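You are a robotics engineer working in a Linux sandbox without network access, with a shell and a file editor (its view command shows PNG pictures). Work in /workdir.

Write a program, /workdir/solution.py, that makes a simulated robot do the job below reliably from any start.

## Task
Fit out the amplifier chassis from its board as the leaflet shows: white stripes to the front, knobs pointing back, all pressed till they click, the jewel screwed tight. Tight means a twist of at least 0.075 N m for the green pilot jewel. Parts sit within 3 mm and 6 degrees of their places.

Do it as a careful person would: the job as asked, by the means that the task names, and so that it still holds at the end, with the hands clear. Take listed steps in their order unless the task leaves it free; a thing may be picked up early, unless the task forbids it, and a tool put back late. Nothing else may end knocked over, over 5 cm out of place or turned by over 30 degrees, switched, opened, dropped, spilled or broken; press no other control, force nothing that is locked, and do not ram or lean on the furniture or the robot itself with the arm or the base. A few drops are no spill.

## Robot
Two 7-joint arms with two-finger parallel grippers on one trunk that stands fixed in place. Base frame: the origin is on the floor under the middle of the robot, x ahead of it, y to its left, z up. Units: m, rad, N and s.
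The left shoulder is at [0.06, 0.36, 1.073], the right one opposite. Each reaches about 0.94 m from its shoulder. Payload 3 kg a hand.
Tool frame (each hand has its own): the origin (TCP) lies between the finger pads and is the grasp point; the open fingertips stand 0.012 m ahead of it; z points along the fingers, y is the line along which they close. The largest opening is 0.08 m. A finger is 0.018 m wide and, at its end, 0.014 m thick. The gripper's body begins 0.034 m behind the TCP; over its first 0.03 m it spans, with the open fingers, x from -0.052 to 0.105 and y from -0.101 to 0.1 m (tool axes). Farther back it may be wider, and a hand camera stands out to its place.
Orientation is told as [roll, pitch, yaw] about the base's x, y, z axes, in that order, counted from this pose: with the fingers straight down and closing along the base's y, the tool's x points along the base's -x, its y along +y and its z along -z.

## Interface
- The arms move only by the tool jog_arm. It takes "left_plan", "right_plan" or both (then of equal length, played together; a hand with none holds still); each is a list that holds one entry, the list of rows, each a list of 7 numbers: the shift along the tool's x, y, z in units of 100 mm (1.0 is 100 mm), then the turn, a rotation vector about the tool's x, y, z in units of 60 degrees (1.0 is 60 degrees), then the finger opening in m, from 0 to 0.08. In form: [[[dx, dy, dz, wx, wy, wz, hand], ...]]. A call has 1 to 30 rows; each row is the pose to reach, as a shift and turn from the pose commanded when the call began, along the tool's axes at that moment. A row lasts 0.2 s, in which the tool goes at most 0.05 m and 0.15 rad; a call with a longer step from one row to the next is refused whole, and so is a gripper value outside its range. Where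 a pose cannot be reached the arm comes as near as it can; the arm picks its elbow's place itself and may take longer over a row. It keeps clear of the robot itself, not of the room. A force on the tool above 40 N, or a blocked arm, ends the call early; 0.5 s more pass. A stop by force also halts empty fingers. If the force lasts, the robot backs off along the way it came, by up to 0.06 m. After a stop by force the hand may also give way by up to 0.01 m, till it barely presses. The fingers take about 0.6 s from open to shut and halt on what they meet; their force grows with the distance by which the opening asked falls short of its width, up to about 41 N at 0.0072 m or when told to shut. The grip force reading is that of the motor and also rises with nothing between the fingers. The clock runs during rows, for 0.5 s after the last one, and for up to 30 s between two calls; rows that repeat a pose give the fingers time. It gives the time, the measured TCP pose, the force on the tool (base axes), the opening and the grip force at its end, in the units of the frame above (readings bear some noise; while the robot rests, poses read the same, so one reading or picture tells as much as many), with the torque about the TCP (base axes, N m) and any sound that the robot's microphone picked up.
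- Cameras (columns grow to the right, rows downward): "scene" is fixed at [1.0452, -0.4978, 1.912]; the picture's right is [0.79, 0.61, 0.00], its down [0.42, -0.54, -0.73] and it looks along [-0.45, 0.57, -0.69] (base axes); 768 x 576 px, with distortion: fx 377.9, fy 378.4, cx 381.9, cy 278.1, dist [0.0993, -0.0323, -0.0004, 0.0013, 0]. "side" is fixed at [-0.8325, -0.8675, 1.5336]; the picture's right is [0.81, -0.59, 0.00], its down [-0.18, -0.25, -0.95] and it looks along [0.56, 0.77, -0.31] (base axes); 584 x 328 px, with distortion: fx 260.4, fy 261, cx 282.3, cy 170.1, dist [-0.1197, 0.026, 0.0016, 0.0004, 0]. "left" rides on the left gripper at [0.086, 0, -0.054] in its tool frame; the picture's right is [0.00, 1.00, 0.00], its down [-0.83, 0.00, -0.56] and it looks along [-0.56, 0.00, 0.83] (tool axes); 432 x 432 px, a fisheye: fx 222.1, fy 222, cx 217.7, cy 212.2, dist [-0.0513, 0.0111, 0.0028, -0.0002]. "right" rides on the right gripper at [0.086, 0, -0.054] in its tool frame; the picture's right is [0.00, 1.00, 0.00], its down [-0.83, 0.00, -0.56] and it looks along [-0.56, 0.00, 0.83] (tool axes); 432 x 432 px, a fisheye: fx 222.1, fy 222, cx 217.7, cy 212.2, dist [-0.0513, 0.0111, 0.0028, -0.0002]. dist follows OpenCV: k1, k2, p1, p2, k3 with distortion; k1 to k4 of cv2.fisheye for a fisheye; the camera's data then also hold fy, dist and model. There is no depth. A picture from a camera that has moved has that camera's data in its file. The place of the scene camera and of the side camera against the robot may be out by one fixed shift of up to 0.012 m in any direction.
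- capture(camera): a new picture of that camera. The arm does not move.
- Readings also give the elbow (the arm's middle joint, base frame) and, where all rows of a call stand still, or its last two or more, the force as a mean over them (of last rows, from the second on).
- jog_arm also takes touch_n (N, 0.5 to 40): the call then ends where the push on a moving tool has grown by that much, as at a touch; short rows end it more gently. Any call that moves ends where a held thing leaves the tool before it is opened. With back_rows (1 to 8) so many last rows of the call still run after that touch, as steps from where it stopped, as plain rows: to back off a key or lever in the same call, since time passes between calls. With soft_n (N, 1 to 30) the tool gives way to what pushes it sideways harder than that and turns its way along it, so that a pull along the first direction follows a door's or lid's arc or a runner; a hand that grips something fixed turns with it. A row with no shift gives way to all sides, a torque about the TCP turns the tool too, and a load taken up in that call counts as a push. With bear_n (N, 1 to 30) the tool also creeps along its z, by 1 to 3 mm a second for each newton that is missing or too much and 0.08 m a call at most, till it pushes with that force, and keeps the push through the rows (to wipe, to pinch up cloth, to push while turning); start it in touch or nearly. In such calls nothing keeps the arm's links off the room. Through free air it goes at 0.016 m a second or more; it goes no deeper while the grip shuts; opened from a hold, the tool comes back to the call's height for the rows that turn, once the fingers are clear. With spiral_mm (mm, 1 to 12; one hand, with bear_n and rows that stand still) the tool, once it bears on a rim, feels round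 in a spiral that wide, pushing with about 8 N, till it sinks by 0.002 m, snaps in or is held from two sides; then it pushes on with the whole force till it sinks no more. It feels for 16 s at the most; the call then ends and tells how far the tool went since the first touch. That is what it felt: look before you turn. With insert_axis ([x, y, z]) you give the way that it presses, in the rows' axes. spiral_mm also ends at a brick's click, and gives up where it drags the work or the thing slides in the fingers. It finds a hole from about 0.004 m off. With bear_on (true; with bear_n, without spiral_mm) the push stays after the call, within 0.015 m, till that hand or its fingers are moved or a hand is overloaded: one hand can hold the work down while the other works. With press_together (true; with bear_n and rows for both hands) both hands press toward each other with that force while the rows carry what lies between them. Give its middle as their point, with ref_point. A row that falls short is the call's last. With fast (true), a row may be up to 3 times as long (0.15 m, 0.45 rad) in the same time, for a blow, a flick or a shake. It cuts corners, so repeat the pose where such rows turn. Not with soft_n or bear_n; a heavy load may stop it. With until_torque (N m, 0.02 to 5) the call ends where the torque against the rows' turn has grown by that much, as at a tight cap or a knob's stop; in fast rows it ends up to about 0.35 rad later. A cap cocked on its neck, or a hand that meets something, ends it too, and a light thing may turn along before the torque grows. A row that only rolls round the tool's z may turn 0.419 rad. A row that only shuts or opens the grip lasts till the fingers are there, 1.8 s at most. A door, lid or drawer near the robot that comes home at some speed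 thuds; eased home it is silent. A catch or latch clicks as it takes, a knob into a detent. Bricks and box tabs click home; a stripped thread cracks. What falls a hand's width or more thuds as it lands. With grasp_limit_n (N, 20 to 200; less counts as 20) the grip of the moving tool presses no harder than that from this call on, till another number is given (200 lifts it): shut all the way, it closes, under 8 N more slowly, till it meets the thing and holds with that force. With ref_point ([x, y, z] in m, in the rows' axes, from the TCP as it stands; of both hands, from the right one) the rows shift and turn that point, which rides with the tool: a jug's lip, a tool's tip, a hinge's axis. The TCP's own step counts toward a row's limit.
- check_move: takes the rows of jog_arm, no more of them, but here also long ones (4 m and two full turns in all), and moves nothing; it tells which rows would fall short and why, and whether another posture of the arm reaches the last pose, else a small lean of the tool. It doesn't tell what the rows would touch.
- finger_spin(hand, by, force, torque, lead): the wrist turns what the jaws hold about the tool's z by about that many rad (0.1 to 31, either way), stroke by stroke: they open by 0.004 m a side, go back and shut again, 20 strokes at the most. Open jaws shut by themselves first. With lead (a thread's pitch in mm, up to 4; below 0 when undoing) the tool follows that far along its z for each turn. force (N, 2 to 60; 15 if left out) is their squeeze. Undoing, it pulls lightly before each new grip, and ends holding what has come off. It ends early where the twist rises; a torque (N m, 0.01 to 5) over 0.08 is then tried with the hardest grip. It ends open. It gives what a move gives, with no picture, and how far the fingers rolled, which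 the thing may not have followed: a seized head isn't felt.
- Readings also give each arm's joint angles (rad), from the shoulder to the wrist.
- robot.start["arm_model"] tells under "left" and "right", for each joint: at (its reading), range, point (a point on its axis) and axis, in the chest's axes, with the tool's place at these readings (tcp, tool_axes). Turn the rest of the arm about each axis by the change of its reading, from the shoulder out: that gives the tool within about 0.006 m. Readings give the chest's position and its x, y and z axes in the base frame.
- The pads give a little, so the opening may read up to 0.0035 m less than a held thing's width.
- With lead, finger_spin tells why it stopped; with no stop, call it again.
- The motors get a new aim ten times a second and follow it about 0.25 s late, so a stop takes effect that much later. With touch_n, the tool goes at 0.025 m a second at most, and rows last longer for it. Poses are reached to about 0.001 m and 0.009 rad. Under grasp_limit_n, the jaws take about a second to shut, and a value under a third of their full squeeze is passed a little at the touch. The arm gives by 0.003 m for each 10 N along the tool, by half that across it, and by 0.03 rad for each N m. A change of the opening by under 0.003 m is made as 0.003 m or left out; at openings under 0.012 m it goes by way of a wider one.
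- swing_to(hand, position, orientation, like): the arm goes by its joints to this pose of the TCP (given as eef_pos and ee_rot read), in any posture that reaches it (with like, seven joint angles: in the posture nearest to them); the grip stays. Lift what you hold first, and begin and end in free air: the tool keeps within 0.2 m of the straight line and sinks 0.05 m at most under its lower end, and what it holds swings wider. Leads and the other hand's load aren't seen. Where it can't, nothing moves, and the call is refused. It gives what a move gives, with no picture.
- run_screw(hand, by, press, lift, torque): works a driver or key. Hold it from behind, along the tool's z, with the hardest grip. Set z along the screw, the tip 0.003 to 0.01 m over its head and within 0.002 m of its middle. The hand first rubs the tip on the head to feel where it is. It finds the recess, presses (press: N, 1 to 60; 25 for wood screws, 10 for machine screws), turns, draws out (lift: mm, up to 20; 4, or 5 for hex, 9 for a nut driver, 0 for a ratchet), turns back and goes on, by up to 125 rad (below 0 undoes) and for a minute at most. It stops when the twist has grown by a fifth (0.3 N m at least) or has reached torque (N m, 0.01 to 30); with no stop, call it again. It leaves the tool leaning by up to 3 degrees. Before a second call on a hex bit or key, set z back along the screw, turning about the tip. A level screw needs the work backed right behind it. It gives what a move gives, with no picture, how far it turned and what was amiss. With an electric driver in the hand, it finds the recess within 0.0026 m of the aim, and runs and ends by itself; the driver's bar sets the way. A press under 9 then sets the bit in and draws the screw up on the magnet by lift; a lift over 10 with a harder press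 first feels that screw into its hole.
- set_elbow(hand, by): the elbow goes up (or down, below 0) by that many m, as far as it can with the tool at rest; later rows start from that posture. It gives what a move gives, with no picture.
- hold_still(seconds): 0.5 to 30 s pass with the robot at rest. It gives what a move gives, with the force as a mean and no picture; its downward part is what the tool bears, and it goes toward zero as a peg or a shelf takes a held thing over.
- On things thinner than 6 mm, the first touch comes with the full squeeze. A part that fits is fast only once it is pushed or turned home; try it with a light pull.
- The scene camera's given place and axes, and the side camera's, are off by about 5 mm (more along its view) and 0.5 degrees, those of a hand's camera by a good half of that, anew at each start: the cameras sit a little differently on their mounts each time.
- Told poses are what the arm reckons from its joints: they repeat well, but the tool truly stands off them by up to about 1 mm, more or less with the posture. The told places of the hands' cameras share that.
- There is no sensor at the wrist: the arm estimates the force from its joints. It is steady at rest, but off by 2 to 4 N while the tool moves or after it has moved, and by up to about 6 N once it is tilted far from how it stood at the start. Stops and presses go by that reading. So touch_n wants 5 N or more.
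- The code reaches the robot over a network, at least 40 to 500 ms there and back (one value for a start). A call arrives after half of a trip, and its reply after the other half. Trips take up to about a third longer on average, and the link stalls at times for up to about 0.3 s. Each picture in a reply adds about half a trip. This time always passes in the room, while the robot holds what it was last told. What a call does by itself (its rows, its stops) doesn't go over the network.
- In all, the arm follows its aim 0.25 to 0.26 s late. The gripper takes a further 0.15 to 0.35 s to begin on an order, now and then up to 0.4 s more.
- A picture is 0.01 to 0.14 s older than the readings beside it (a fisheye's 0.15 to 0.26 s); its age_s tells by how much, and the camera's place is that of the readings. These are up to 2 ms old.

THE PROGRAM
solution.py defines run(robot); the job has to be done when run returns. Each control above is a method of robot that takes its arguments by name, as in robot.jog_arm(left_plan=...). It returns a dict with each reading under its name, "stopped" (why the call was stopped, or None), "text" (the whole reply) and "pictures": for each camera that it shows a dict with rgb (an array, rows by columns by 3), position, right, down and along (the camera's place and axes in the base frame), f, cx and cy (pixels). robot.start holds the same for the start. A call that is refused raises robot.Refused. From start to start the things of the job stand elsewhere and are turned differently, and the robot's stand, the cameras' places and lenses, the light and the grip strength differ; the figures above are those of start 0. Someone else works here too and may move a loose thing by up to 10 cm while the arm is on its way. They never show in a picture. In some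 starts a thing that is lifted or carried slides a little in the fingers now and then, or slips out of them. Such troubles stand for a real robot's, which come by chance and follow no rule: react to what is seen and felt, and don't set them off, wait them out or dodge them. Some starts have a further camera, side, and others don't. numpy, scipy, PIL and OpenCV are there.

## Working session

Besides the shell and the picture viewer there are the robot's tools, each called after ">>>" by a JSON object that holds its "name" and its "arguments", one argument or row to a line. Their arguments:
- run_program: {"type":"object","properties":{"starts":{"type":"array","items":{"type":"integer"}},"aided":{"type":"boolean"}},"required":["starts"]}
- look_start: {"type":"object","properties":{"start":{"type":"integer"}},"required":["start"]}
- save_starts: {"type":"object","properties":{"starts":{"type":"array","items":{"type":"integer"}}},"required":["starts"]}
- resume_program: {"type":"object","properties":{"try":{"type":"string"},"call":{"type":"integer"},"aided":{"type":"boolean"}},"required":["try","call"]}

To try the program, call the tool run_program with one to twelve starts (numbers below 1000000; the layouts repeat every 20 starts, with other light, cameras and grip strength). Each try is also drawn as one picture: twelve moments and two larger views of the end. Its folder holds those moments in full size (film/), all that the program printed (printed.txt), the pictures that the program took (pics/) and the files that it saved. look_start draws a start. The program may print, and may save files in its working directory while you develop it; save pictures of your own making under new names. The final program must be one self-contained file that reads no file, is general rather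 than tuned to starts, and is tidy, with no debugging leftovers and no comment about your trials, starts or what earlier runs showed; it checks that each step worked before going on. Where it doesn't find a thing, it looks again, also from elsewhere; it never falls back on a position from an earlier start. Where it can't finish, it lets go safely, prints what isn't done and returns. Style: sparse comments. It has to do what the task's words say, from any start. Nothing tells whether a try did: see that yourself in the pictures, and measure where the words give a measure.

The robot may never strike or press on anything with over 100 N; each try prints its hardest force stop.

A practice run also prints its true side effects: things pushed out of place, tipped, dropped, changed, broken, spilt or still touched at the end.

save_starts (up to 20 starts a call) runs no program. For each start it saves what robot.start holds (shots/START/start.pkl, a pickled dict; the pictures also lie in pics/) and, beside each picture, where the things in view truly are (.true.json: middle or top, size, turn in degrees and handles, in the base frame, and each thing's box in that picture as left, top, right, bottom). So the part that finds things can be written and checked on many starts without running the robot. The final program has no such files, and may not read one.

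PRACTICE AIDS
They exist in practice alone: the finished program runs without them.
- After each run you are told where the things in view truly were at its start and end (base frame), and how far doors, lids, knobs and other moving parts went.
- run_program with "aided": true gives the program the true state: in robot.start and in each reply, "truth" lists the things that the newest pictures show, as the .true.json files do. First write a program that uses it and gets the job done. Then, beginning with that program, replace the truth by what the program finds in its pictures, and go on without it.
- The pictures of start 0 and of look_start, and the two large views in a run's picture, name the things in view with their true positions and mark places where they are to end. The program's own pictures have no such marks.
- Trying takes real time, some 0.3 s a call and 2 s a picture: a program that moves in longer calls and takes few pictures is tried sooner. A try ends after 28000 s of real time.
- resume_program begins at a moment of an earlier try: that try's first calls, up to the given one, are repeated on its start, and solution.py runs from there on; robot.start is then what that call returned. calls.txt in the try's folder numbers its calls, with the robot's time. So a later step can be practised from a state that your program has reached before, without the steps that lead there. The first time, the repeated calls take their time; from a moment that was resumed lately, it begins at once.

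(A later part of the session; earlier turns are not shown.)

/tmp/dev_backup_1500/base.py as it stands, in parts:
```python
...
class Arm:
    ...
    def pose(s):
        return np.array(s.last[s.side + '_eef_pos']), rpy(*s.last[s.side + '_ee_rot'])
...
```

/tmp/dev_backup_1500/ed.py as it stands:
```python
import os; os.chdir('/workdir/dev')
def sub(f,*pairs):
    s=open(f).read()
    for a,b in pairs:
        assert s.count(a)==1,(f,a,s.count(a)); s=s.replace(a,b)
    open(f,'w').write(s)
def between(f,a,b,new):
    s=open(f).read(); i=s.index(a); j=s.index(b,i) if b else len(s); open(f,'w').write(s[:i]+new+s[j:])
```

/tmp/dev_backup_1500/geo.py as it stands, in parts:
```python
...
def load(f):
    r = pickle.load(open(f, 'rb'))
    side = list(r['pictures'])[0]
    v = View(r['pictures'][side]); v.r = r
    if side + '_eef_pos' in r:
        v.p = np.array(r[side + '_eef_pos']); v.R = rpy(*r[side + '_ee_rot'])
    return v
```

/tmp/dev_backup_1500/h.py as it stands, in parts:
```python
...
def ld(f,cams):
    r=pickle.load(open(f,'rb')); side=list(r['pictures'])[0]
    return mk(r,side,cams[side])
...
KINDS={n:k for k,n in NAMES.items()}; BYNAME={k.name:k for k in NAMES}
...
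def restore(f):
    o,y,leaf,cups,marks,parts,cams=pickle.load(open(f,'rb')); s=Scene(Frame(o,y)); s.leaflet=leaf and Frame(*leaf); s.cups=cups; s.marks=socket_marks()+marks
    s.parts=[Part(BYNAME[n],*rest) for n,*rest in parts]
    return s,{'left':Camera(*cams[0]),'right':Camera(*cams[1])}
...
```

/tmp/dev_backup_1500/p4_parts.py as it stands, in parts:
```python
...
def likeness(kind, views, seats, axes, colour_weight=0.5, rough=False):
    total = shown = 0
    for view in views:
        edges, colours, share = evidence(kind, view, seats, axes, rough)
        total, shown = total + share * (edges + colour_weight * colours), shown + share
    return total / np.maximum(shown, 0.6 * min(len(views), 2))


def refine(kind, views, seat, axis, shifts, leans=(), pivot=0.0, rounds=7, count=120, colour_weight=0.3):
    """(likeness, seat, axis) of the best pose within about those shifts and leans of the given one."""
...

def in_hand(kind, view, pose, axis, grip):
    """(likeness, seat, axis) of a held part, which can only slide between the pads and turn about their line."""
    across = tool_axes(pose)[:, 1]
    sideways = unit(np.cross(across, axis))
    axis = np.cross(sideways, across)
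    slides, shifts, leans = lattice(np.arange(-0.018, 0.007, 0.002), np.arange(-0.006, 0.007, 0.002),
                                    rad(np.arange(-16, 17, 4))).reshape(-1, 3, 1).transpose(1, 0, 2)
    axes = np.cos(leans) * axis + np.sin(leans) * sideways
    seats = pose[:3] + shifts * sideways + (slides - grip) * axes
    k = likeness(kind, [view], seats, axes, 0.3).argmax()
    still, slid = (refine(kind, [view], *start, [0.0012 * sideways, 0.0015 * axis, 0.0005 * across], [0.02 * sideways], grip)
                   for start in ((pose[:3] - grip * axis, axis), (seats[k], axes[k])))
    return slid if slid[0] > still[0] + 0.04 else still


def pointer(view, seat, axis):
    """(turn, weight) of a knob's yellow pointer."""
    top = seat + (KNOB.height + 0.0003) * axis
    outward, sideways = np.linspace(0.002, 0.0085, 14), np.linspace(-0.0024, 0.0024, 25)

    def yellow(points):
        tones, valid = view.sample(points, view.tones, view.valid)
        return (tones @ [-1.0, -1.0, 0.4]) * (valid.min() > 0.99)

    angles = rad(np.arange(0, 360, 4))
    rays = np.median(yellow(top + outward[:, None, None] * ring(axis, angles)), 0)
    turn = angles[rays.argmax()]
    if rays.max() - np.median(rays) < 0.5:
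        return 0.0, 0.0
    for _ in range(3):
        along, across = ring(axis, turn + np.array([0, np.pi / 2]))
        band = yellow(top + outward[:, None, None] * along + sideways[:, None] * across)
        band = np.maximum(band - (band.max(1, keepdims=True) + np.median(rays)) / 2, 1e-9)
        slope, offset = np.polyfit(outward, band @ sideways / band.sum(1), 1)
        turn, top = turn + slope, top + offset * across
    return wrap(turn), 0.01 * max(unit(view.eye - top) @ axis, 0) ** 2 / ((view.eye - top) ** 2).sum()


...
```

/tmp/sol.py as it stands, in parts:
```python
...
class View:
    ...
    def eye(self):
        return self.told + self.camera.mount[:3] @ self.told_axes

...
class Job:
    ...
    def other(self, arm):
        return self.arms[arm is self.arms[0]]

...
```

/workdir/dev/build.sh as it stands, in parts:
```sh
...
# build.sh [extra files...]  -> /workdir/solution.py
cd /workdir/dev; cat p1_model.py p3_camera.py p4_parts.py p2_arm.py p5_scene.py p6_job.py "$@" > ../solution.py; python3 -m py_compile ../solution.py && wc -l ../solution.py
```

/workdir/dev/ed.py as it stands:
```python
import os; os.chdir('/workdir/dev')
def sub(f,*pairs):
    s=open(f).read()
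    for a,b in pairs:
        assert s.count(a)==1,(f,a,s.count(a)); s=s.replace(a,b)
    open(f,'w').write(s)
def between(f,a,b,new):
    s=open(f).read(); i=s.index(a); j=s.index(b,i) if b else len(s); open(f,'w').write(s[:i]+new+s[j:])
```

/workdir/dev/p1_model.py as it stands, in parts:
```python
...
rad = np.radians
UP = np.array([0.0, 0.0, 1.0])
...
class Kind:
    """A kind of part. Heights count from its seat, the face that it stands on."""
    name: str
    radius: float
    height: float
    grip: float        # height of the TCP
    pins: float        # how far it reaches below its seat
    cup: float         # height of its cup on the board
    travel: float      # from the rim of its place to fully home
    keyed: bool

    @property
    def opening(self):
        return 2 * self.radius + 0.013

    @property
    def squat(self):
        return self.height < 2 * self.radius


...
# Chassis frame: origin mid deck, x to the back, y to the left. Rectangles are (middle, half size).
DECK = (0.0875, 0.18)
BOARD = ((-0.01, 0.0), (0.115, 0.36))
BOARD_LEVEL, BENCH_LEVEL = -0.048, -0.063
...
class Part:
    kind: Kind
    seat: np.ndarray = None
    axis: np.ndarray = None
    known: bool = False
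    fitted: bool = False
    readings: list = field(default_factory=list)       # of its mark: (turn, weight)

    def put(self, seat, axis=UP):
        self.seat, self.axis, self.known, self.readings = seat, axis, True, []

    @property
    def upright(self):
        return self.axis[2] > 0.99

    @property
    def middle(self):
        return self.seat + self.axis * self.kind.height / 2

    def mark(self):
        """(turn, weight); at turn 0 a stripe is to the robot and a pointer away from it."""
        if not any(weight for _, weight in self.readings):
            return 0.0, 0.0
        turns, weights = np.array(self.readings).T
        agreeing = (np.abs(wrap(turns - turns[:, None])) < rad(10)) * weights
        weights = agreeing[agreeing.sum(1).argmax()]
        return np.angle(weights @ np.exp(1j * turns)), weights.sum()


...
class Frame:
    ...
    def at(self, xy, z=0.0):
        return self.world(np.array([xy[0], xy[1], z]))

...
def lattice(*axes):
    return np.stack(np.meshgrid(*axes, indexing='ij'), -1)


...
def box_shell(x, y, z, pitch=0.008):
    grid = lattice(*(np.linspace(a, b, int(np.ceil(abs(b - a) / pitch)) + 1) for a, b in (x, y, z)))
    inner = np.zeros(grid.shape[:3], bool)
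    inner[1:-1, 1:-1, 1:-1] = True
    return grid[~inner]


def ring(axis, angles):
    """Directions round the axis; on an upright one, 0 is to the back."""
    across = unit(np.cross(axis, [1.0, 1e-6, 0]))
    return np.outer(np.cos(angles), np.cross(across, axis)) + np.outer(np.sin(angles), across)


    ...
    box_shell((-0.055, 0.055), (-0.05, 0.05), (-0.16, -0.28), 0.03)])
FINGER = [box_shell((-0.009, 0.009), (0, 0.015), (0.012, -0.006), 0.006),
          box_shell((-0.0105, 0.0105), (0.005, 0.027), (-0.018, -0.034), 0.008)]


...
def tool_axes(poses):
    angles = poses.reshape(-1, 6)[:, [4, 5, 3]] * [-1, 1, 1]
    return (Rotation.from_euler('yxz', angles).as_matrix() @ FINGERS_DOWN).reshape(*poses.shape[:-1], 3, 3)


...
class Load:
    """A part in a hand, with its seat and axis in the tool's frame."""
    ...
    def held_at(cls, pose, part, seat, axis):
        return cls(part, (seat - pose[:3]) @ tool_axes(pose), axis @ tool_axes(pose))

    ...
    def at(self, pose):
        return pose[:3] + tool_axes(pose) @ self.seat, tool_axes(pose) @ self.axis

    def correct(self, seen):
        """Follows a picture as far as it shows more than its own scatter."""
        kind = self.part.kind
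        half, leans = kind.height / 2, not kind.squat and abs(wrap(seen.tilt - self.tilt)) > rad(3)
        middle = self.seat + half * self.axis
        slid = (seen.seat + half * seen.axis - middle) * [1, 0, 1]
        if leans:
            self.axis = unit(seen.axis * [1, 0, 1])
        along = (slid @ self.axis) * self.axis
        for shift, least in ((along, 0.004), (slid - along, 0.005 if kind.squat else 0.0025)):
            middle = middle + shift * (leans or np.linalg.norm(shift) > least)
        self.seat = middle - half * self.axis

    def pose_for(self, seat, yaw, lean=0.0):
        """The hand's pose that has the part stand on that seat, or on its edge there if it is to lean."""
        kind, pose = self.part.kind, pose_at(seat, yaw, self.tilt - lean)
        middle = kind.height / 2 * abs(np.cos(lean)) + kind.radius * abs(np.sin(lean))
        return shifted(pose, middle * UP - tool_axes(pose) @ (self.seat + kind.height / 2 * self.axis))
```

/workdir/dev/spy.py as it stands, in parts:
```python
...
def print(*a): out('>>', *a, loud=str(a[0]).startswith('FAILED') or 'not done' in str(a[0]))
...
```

```bash
cp -r /workdir/dev /tmp/dev_backup_1750; cd /workdir/dev; cat > /tmp/ed1.py <<'E'
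import sys; sys.path.insert(0,'/workdir/dev')
from ed import *
sub('p1_model.py',
("DECK = (0.0875, 0.18)\n", "DECK = (0.09, 0.18)\nCORNER_BLOCKS = ((0.0855, 0.1755), (0.0135, 0.0135))\n"),
("""    readings: list = field(default_factory=list)       # of its mark: (turn, weight)

    def put(self, seat, axis=UP):
        self.seat, self.axis, self.known, self.readings = seat, axis, True, []
""", """    readings: list = field(default_factory=list)       # of its mark: (turn, weight)
    views: list = field(default_factory=list)          # that showed it as it lies now

    def put(self, seat, axis=UP, views=()):
        self.seat, self.axis, self.known, self.readings, self.views = seat, axis, True, [], list(views)
"""),
("""    @property
    def middle(self):
        return self.seat + self.axis""", """    @property
    def lies(self):
        return abs(self.axis[2]) < 0.99

    @property
    def middle(self):
        return self.seat + self.axis"""),
("""FINGER = [box_shell((-0.009, 0.009), (0, 0.015), (0.012, -0.006), 0.006),
          box_shell((-0.0105, 0.0105), (0.005, 0.027), (-0.018, -0.034), 0.008)]
""", """FINGER = [box_shell((-0.009, 0.009), (0, 0.015), (0.012, 0.012), 0.004),
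          box_shell((-0.009, 0.009), (0, 0.015), (0.006, -0.006), 0.006),
          box_shell((-0.0095, 0.0095), (0.003, 0.02), (-0.012, -0.012), 0.006),
          box_shell((-0.0105, 0.0105), (0.005, 0.027), (-0.018, -0.034), 0.008)]
"""),
("""    @property
    def grip(self):
        return -self.seat @ self.axis

""", ""))
between('p1_model.py', "    def correct(self, seen):", "    def pose_for(", "")
between('p4_parts.py', "def in_hand(", "def pointer(", '''def locate(kind, views, seat, axis):
    """(likeness, seat, axis) of a part that lies about there, one way round or the other."""
    return max((refine(kind, views, end, way, 0.002 * np.eye(3), 0.08 * ring(way, rad([0, 90])), kind.height / 2, colour_weight=1)
                for end, way in ((seat, axis), (seat + kind.height * axis, -axis))), key=lambda found: found[0])


def in_hand(view, pose, load):
    """The load as the picture shows it: a held part slides along its axis, and a tall one swings between the pads."""
    kind, axes = load.part.kind, tool_axes(pose)

    def moved(slides, swings):
        turns = Rotation.from_rotvec(np.multiply.outer(swings, [0, 1, 0]))
        return turns.apply(load.seat + np.multiply.outer(slides, load.axis)), turns.apply(load.axis)

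    slides, swings, *play = lattice(np.arange(-20, 9) / 1000, [0.0] if kind.squat else rad(np.arange(-20, 21, 2)),
                                    [-0.001, 0, 0.001], [-0.0004, 0.0004], [0.0]).reshape(-1, 5).T
    seats, ways = moved(slides, swings)
    scores = likeness(kind, [view], pose[:3] + (seats + np.transpose(play)) @ axes.T, ways @ axes.T, 0.3)
    slides, swings = slides * (np.abs(slides) > 0.0025), swings * (np.abs(swings) > rad(3))
    k = (scores - 0.02 * (slides != 0) - 0.02 * (swings != 0)).argmax()
    return Load(load.part, *moved(slides[k], swings[k])) if scores[k] > 0.35 else load


''')
E
python3 /tmp/ed1.py; cat > /tmp/ih2.py <<'E'
import sys; sys.path.insert(0,'/workdir/dev')
from h import *
from multiprocessing import Pool
def one(d):
    s,cams=restore(d+'/end.pk'); o=[]
    for f in sorted(glob.glob(d+'/v*.pkl')):
        r=pickle.load(open(f,'rb'))
        if r.get('tag')!='inspect' or not r.get('truth'): continue
        v=ld(f,cams); pose=v.pose
        ts=[t for t in r['truth'] if t['name'] in KINDS]
        t=min(ts,key=lambda t:np.linalg.norm(np.array(t['centre'])-pose[:3])); k=KINDS[t['name']]
        if abs(pose[4])>1 or t['tilt']>8: continue
        l0=Load.held_at(pose,Part(k),pose[:3]-k.grip*UP,UP); t0=time.time(); l=in_hand(v,pose,l0); t0=time.time()-t0
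        seat,axis=l.at(pose); e=(seat+axis*(k.height-k.pins)/2-t['centre'])*1000; e0=(l0.at(pose)[0]+UP*(k.height-k.pins)/2-t['centre'])*1000
        if np.abs(l.seat-l0.seat).max()>1e-6 or np.abs(e).max()>2.5: print(os.path.basename(d)[9:],os.path.basename(f)[:4],k.name,'before',e0.round(1),'after',e.round(1),'lean',np.degrees(np.arccos(min(axis[2],1))).round(),'true',t['tilt'],f'{t0:.1f}s')
        o.append(1)
    return len(o)
if __name__=='__main__':
    print(sum(Pool(2).map(one,sorted(glob.glob('/workdir/runs/027*')+glob.glob('/workdir/runs/019*')))))
E
python3 /tmp/ih2.py
```

```text
12 v047 preamp valve before [0.  0.2 0.5] after [ 0.   0.2 -8.5] lean 0.0 true 0 0.2s
25 v120 filter can before [-3.  -0.3  1.6] after [-3.  -0.3  1.6] lean 0.0 true 2 0.3s
26 v018 jewel before [0.  0.5 2.8] after [ 0.   0.5 -0.2] lean 0.0 true 0 0.0s
26 v028 knob before [ 0.8 -0.3  3.1] after [ 0.8 -0.3  3.1] lean 0.0 true 1 0.0s
29 v053 preamp valve before [-0.9 -0.8  3.6] after [-0.9 -0.8  3.6] lean 0.0 true 0 0.2s
30 v106 shield before [ 0.   0.6 10.6] after [0.  0.6 0.6] lean 0.0 true 0 0.3s
22 v068 shield before [ 0.  -0.5 11.8] after [ 0.  -0.5 -0.2] lean 0.0 true 0 0.3s
24 v087 filter can before [ 1.4  1.  -0.1] after [-0.2  0.4 -0. ] lean 4.0 true 0 0.4s
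24 v100 preamp valve before [ 0.2 -0.1 -0.2] after [-0.7 -0.1 -0.2] lean 4.0 true 0 0.2s
28 v066 filter can before [-3.3  0.   6.4] after [0.9 0.  1.7] lean 8.0 true 6 0.3s
31 v036 knob before [-0.1  0.1  2.8] after [-0.1  0.1  2.8] lean 0.0 true 1 0.0s
193
```

```bash
cd /workdir/dev; wc -l *.py; cat build.sh; cat p1_model.py p3_camera.py
```

```text
   213 aided_job.py
   179 aided_job_v1.py
    84 base.py
    18 drops.py
     8 ed.py
    14 exp.py
    10 exp_tail.py
    43 geo.py
    48 h.py
    59 mock.py
    23 mont.py
   268 p1_model.py
   127 p2_arm.py
   199 p3_camera.py
   230 p4_parts.py
   190 p5_scene.py
   529 p6_job.py
   109 spy.py
     8 t.py
    17 upto.py
  2376 total
#!/bin/bash
# build.sh [extra files...]  -> /workdir/solution.py
cd /workdir/dev; cat p1_model.py p3_camera.py p4_parts.py p2_arm.py p5_scene.py p6_job.py "$@" > ../solution.py; python3 -m py_compile ../solution.py && wc -l ../solution.py
"""Fits out the valve amplifier chassis from its kit board, in the leaflet's order."""
import copy
from contextlib import suppress
from dataclasses import dataclass, field
from functools import cache, cached_property
from itertools import product

import cv2
import numpy as np
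from scipy.optimize import least_squares
from scipy.spatial import KDTree
from scipy.spatial.transform import Rotation

rad = np.radians
UP = np.array([0.0, 0.0, 1.0])


class Trouble(Exception):
    """A step cannot be finished."""


class Setback(Trouble):
    """A try failed, and another may work."""


# ---------------------------------------------------------------- the kit

@dataclass(frozen=True)
class Kind:
    """A kind of part. Heights count from its seat, the face that it stands on."""
    name: str
    radius: float
    height: float
    grip: float        # height of the TCP
    pins: float        # how far it reaches below its seat
    cup: float         # height of its cup on the board
    travel: float      # from the rim of its place to fully home
    keyed: bool

    @property
    def opening(self):
        return 2 * self.radius + 0.013

    @property
    def squat(self):
        return self.height < 2 * self.radius


JEWEL = Kind('jewel', 0.0105, 0.017, 0.015, 0.0, 0.0, 0.004, False)
KNOB = Kind('knob', 0.011, 0.018, 0.0165, 0.0, 0.0, 0.012, True)
POWER = Kind('power valve', 0.016, 0.088, 0.070, 0.013, 0.014, 0.0125, True)
RECTIFIER = Kind('rectifier', 0.016, 0.068, 0.050, 0.013, 0.014, 0.0125, True)
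CAN = Kind('filter can', 0.017, 0.063, 0.050, 0.013, 0.014, 0.0125, True)
PREAMP = Kind('preamp valve', 0.0105, 0.045, 0.032, 0.008, 0.010, 0.007, False)
SHIELD = Kind('shield', 0.014, 0.062, 0.052, 0.0, 0.0, 0.010, False)

# Chassis frame: origin mid deck, x to the back, y to the left. Rectangles are (middle, half size).
DECK = (0.09, 0.18)
CORNER_BLOCKS = ((0.0855, 0.1755), (0.0135, 0.0135))
BOARD = ((-0.01, 0.0), (0.115, 0.36))
BOARD_LEVEL, BENCH_LEVEL = -0.048, -0.063
STRIP = -0.049
PILOT = (-0.068, 0.11)
SHAFTS = [(-0.068, -0.05), (-0.068, -0.11)]
OCTALS = [(0.0505, 0.04), (0.0505, -0.03), (-0.018, 0.075), (-0.018, 0.145)]
NOVALS = [(-0.018, -0.025), (-0.018, -0.08), (-0.018, -0.135)]
OCTAL_TOP, NOVAL_TOP = 0.014, 0.012
TRANSFORMERS = [((0.052, 0.132), (0.027, 0.046), 0.070), ((0.054, -0.125), (0.024, 0.040), 0.056)]
LETTERING = ([((-0.069, y), (0.008, 0.013)) for y in (-0.002, 0.022, 0.046, 0.07, 0.142)]
             + [((-0.084, y), (0.005, 0.016)) for _, y in SHAFTS] + [((-0.042, y), (0.005, 0.019)) for _, y in NOVALS])
LEAFLET = (0.15, 0.42, 0.263)
PEG = 0.009
THREAD_PITCH, THREAD_TURNS = 0.001, 3

# The leaflet's steps: kind, place on the deck, height of the seat over the deck.
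STEPS = ([(JEWEL, PILOT, 0.006)] + [(KNOB, p, 0.002) for p in SHAFTS]
         + [(POWER, p, OCTAL_TOP) for p in OCTALS[:2]]
         + [(RECTIFIER, OCTALS[2], OCTAL_TOP), (CAN, OCTALS[3], OCTAL_TOP)]
         + [(PREAMP, p, NOVAL_TOP + 0.001) for p in NOVALS] + [(SHIELD, p, 0.002) for p in NOVALS])


@dataclass(eq=False)
class Part:
    kind: Kind
    seat: np.ndarray = None
    axis: np.ndarray = None
    known: bool = False
    fitted: bool = False
    readings: list = field(default_factory=list)       # of its mark: (turn, weight)
    views: list = field(default_factory=list)          # that showed it as it lies now

    def put(self, seat, axis=UP, views=()):
        self.seat, self.axis, self.known, self.readings, self.views = seat, axis, True, [], list(views)

    @property
    def upright(self):
        return self.axis[2] > 0.99

    @property
    def lies(self):
        return abs(self.axis[2]) < 0.99

    @property
    def middle(self):
        return self.seat + self.axis * self.kind.height / 2

    def mark(self):
        """(turn, weight); at turn 0 a stripe is to the robot and a pointer away from it."""
        if not any(weight for _, weight in self.readings):
            return 0.0, 0.0
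        turns, weights = np.array(self.readings).T
        agreeing = (np.abs(wrap(turns - turns[:, None])) < rad(10)) * weights
        weights = agreeing[agreeing.sum(1).argmax()]
        return np.angle(weights @ np.exp(1j * turns)), weights.sum()


# ---------------------------------------------------------------- geometry

@dataclass
class Frame:
    origin: np.ndarray
    yaw: float

    def at(self, xy, z=0.0):
        return self.world(np.array([xy[0], xy[1], z]))

    def world(self, points):
        return self.origin + points @ yawed(self.yaw).T

    def local(self, points):
        return (points - self.origin) @ yawed(self.yaw)


def yawed(angle):
    c, s = np.cos(angle), np.sin(angle)
    return np.array([[c, -s, 0], [s, c, 0], [0, 0, 1.0]])


def wrap(angle):
    return (angle + np.pi) % (2 * np.pi) - np.pi


def unit(v):
    return v / (np.linalg.norm(v, axis=-1, keepdims=True) + 1e-12)


def apart(a, b):
    return np.linalg.norm((a - b)[..., :2], axis=-1)


def within(points, centre, radius):
    return apart(points[..., :2], np.array(centre[:2])) < radius


def inside(points, centre, half):
    return (np.abs(points[..., :2] - centre) < half).all(-1)


def lattice(*axes):
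    return np.stack(np.meshgrid(*axes, indexing='ij'), -1)


def plan_grid(half_x, half_y, pitch):
    return lattice(*(np.arange(-round(h / pitch), round(h / pitch) + 1) * pitch for h in (half_x, half_y)), [0.0])[:, :, 0]


def box_shell(x, y, z, pitch=0.008):
    grid = lattice(*(np.linspace(a, b, int(np.ceil(abs(b - a) / pitch)) + 1) for a, b in (x, y, z)))
    inner = np.zeros(grid.shape[:3], bool)
    inner[1:-1, 1:-1, 1:-1] = True
    return grid[~inner]


def ring(axis, angles):
    """Directions round the axis; on an upright one, 0 is to the back."""
    across = unit(np.cross(axis, [1.0, 1e-6, 0]))
    return np.outer(np.cos(angles), np.cross(across, axis)) + np.outer(np.sin(angles), across)


def outline(kind, seat, axis, extra=0.0):
    heights = np.linspace(-kind.pins - extra, kind.height + extra, 9)
    return (seat + heights[:, None, None] * axis + (kind.radius + extra) * ring(axis, rad(np.arange(0, 360, 30)))).reshape(-1, 3)


# ---------------------------------------------------------------- the hand
# A pose is [x, y, z, yaw, tilt, roll]. Tilt leans the fingers toward the yaw; roll lifts one end of the hand.

FINGERS_DOWN = np.diag([-1.0, 1.0, -1.0])
PALM = np.vstack([
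    box_shell((-0.021, 0.021), (-0.102, 0.102), (-0.034, -0.05)),
    box_shell((-0.026, 0.026), (-0.102, 0.102), (-0.065, -0.13), 0.018),
    box_shell((-0.052, -0.028), (-0.017, 0.017), (-0.046, -0.087), 0.012),
    box_shell((0.074, 0.112), (-0.013, 0.013), (-0.048, -0.09), 0.013),
    box_shell((0.03, 0.074), (-0.005, 0.005), (-0.07, -0.09), 0.015),
    box_shell((-0.045, 0.045), (-0.045, 0.045), (-0.11, -0.14), 0.03),
    box_shell((-0.055, 0.055), (-0.05, 0.05), (-0.16, -0.28), 0.03)])
FINGER = [box_shell((-0.009, 0.009), (0, 0.015), (0.012, 0.012), 0.004),
          box_shell((-0.009, 0.009), (0, 0.015), (0.006, -0.006), 0.006),
          box_shell((-0.0095, 0.0095), (0.003, 0.02), (-0.012, -0.012), 0.006),
          box_shell((-0.0105, 0.0105), (0.005, 0.027), (-0.018, -0.034), 0.008)]


def pose_at(position, yaw=0.0, tilt=0.0, roll=0.0):
    return np.array([*position, yaw, tilt, roll])


def shifted(pose, by):
    return pose + np.r_[by, 0, 0, 0]


def tool_axes(poses):
    angles = poses.reshape(-1, 6)[:, [4, 5, 3]] * [-1, 1, 1]
    return (Rotation.from_euler('yxz', angles).as_matrix() @ FINGERS_DOWN).reshape(*poses.shape[:-1], 3, 3)


def backed(poses, by):
    """The poses drawn back along the fingers."""
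    return np.concatenate([poses[..., :3] - by * tool_axes(poses)[..., 2], poses[..., 3:]], -1)


def placed(poses, shape):
    return poses[..., None, :3] + shape @ np.swapaxes(tool_axes(poses), -1, -2)


def fingers(opening, boxes=FINGER):
    return [(box + [0, opening / 2, 0]) * [1, side, 1] for box in boxes for side in (1, -1)]


def hand(opening):
    return np.vstack([PALM, *fingers(opening)])


def in_the_way(opening):
    """The pieces of the hand that its own camera sees."""
    finger = [box_shell((-0.010, 0.010), (-0.001, 0.016), (0.013, -0.008), 1),
              box_shell((-0.0115, 0.0115), (0.003, 0.029), (-0.008, -0.036), 1)]
    return fingers(opening, finger) + [box_shell(x, (y, y + 0.026), z, 0.02) for y in np.arange(-0.104, 0.1, 0.026)
                                       for x, z in (((-0.021, 0.023), (-0.033, -0.05)), ((0.02, 0.03), (-0.036, -0.13)))]


@dataclass
class Load:
    """A part in a hand, with its seat and axis in the tool's frame."""
    part: Part
    seat: np.ndarray
    axis: np.ndarray

    @classmethod
    def held_at(cls, pose, part, seat, axis):
        return cls(part, (seat - pose[:3]) @ tool_axes(pose), axis @ tool_axes(pose))

    @property
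    def offset(self):
        return np.linalg.norm(np.cross(self.seat, self.axis))

    @property
    def tilt(self):
        """The hand's tilt that has the part upright."""
        return np.arctan2(-self.axis[0], -self.axis[2])

    def at(self, pose):
        return pose[:3] + tool_axes(pose) @ self.seat, tool_axes(pose) @ self.axis

    def pose_for(self, seat, yaw, lean=0.0):
        """The hand's pose that has the part stand on that seat, or on its edge there if it is to lean."""
        kind, pose = self.part.kind, pose_at(seat, yaw, self.tilt - lean)
        middle = kind.height / 2 * abs(np.cos(lean)) + kind.radius * abs(np.sin(lean))
        return shifted(pose, middle * UP - tool_axes(pose) @ (self.seat + kind.height / 2 * self.axis))


# ---------------------------------------------------------------- pictures

@dataclass
class Camera:
    mount: np.ndarray = field(default_factory=lambda: np.zeros(6))     # off its told place: shift and turn
    grey: np.ndarray = field(default_factory=lambda: np.zeros(3))      # how it shows the deck


class View:
    """A picture of a hand's fisheye camera."""

    def __init__(self, picture, camera):
        self.rgb = picture['rgb'].astype(np.float32)
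        self.camera = camera
        self.told = np.array(picture['position'], float)
        self.told_axes = Rotation.from_matrix([picture['right'], picture['down'], picture['along']]).as_matrix()
        self.focal = np.array([picture['f'], picture.get('fy', picture['f'])])
        self.middle = np.array([picture['cx'], picture['cy']])
        self.lens = [*picture['dist'][3::-1], 1]
        rows, columns = np.indices(self.rgb.shape[:2])
        self.valid = np.float32(np.hypot(columns - self.middle[0], rows - self.middle[1]) < 1.03 * self.focal[0])

    def without(self, bodies):
        view = copy.copy(self)
        view.valid = self.valid.copy()
        for points in bodies:
            cv2.fillConvexPoly(view.valid, cv2.convexHull(self.project(points).astype(np.int32)), 0)
        return view

    @property
    def eye(self):
        return self.told + self.camera.mount[:3] @ self.told_axes

    @property
    def axes(self):
        return Rotation.from_rotvec(self.camera.mount[3:]).as_matrix() @ self.told_axes

    def project(self, points):
        q = (points - self.eye) @ self.axes.T
        r = np.hypot(q[..., 0], q[..., 1]) + 1e-12
        t = np.minimum(np.arctan2(r, q[..., 2]), 1.6)
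        return q[..., :2] * (t * np.polyval(self.lens, t * t) / r)[..., None] * self.focal + self.middle

    @cached_property
    def tones(self):
        r, g, b = cv2.split(np.log(cv2.GaussianBlur(self.rgb, (0, 0), 0.7) + 8))
        return np.dstack([r - g, b - g, (r + g + b) / 3])

    @cached_property
    def slopes(self):
        du, dv = (cv2.Sobel(self.tones * np.float32([1.5, 1.5, 1]), -1, *order, scale=1 / 8) for order in ((1, 0), (0, 1)))
        return np.dstack([(du * du).sum(-1), (du * dv).sum(-1), (dv * dv).sum(-1)])

    @cached_property
    def broad_slopes(self):
        return cv2.GaussianBlur(self.slopes, (0, 0), 2.0)

    @staticmethod
    def pick(pixels, *images):
        """Each image's values at the pixels; 0 outside it."""
        flat = pixels.astype(np.float32).reshape(-1, 2)
        grid = np.resize(flat, (len(flat) // 256 + 1, 256, 2))
        return [cv2.remap(image, grid, None, cv2.INTER_LINEAR).reshape(-1, *image.shape[2:])[:len(flat)]
                .reshape(*pixels.shape[:-1], *image.shape[2:]) for image in images]

    def sample(self, points, *images):
        return self.pick(self.project(points), *images)


# ---------------------------------------------------------------- finding the chassis

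def deck_drawing(pitch):
    grid = plan_grid(DECK[0] + 0.008, DECK[1], pitch)
    cream, black = (160, 140, 100), (30, 28, 28)
    drawing = np.full(grid.shape, (110, 80, 45), np.float32)
    drawing[np.abs(grid[..., 0]) < DECK[0]] = 75, 78, 78
    drawing[(grid[..., 0] > -DECK[0]) & (grid[..., 0] < STRIP)] = cream
    for centre, half, _ in TRANSFORMERS:
        drawing[inside(grid, centre, half)] = black
    for places, radius, hole in ((OCTALS, 0.017, 0.005), (NOVALS, 0.0125, 0.006)):
        for place in places:
            drawing[within(grid, np.add(place, (0.004, 0)), radius)] = cream
            drawing[within(grid, np.add(place, (0.006, 0)), hole)] = black
    return cv2.GaussianBlur(drawing, (0, 0), 0.8)


def spot_chassis(views, pitch=0.004):
    """(match, frame) of the likeliest deck in front of the robot."""
    drawing, grid = deck_drawing(pitch), plan_grid(0.34, 0.56, pitch)
    inner = grid[drawing.shape[0] // 2:, drawing.shape[1] // 2:]

    def best(heights, yaws):
        found = []
        for z in heights:
            for yaw in yaws:
                frame = Frame(np.array([0.68, 0.0, z]), yaw)
                match = sum(cv2.matchTemplate(v.sample(frame.world(grid), v.rgb)[0], drawing, cv2.TM_CCOEFF_NORMED)
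                            for v in views) / len(views)
                at = np.unravel_index(match.argmax(), match.shape)
                found.append((match[at], Frame(frame.world(inner[at]), yaw)))
        return max(found, key=lambda f: f[0])

    _, rough = best(np.arange(0.76, 1.07, 0.03), rad(np.arange(-32, 33, 8)))
    return best(rough.origin[2] + np.arange(-0.02, 0.021, 0.005), rough.yaw + rad(np.arange(-4, 5, 2)))


MARK_PITCH = 0.0005


def detail(rgb):
    grey = np.log(rgb.mean(-1) + 25, dtype=np.float32)
    return cv2.GaussianBlur(grey, (0, 0), 1.0) - cv2.GaussianBlur(grey, (0, 0), 4.0)


@cache
def socket_marks():
    """Landmarks as (place in the chassis frame, look from above)."""
    grid = plan_grid(0.022, 0.022, MARK_PITCH)
    octal = within(grid, (0, 0), 0.017) & ~within(grid, (0, 0), 0.0043) & ~within(grid, (-0.0052, 0), 0.0014)
    for angle in rad(np.arange(22.5, 360, 45)):
        octal &= ~within(grid, 0.0087 * yawed(angle)[:, 0], 0.0015)
    noval = within(grid, (0, 0), 0.0125) & ~within(grid, (0, 0), 0.0071)
    octal, noval = (detail(50.0 + 100 * face[..., None]) for face in (octal, noval))
    return ([(np.array([*p, OCTAL_TOP]), octal[19:-19, 19:-19]) for p in OCTALS]
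            + [(np.array([*p, NOVAL_TOP]), noval[16:-16, 16:-16]) for p in NOVALS])


def printed_marks(views, chassis):
    """Landmarks learnt from the lettering, each from the nearest view."""
    marks = []
    for centre, half in LETTERING:
        place = np.array([*centre, 0])
        view = min(views, key=lambda v: np.linalg.norm(v.eye - chassis.world(place)))
        grid = plan_grid(*np.add(half, 12 * MARK_PITCH), MARK_PITCH)
        marks.append((place, detail(view.sample(chassis.world(grid + place), view.rgb)[0])[12:-12, 12:-12]))
    return marks


def sightings(view, chassis, marks, slack):
    """(view, place, pixel) of the landmarks that show within slack of where they are expected."""
    found = []
    for place, look in marks:
        half = (np.array(look.shape) // 2) * MARK_PITCH
        grid = plan_grid(*(half + slack), MARK_PITCH)
        rgb, valid = view.sample(chassis.world(grid + place), view.rgb, view.valid)
        if unit(view.eye - chassis.world(place))[2] < 0.55:
            continue
        match = cv2.matchTemplate(detail(rgb), look, cv2.TM_CCOEFF_NORMED)
        i, j = np.unravel_index(match.argmax(), match.shape)
        if match[i, j] < 0.55 or not (0 < i < len(match) - 1 and 0 < j < len(match) - 1):
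            continue
        if valid[i:i + look.shape[0], j:j + look.shape[1]].min() < 1:
            continue
        peak = [k + (c - a) / (2 * (2 * b - a - c)) for k, (a, b, c) in ((i, match[i - 1:i + 2, j]), (j, match[i, j - 1:j + 2]))]
        offset = (np.array(peak) - len(match) // 2) * MARK_PITCH
        found.append((view, place, view.project(chassis.world(place + [*offset, 0]))))
    return found


def adjust(chassis, seen, mounts, level=None):
    """Fits the chassis and the camera mounts to the sightings; gives the frame and the misses in pixels."""
    def misses(x):
        for mount, values in zip(mounts, x[4:].reshape(-1, 6)):
            mount[:] = values
        frame = Frame(x[:3], x[3])
        return np.array([view.project(frame.world(place)) - pixel for view, place, pixel in seen])

    def residuals(x):
        off_level = 0 if level is None else (x[2] - level) / 0.0001
        return np.r_[misses(x).ravel(), off_level, (x[4:].reshape(-1, 6) / np.repeat([0.004, 0.007], 3)).ravel()]

    x = least_squares(residuals, np.r_[chassis.origin, chassis.yaw, np.ravel(mounts)], loss='soft_l1', x_scale=0.002).x
    return Frame(x[:3], x[3]), np.linalg.norm(misses(x), axis=1)


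def drift(view, chassis, marks):
    """How far the chassis has slid, as (x, y, yaw); None if too little of it shows."""
    seen = sightings(view, chassis, marks, 0.005)
    if len(seen) < 3:
        return None
    places, pixels = (np.array(column) for column in list(zip(*seen))[1:])

    def residuals(x):
        frame = Frame(chassis.origin + [*x[:2], 0], chassis.yaw + x[2])
        return np.r_[(view.project(frame.world(places)) - pixels).ravel() / 0.6, x[2] / 0.002]

    fit = least_squares(residuals, np.zeros(3), loss='cauchy', x_scale=0.001)
    return fit.x if (np.abs(fit.fun[:-1].reshape(-1, 2)).max(1) < 2).sum() >= 3 else None


def balance(views, chassis):
    """Takes each camera's grey from the cream strip."""
    strip = chassis.world(plan_grid(0.01, DECK[1] - 0.02, 0.003) + [PILOT[0], 0, 0]).reshape(-1, 3)
    for view in views:
        samples = [tones[valid > 0.99] for tones, valid in
                   (v.sample(strip, v.tones, v.valid) for v in views if v.camera is view.camera)]
        view.camera.grey = np.median(np.vstack(samples), 0) - (0.11, -0.19, 0.57)
```

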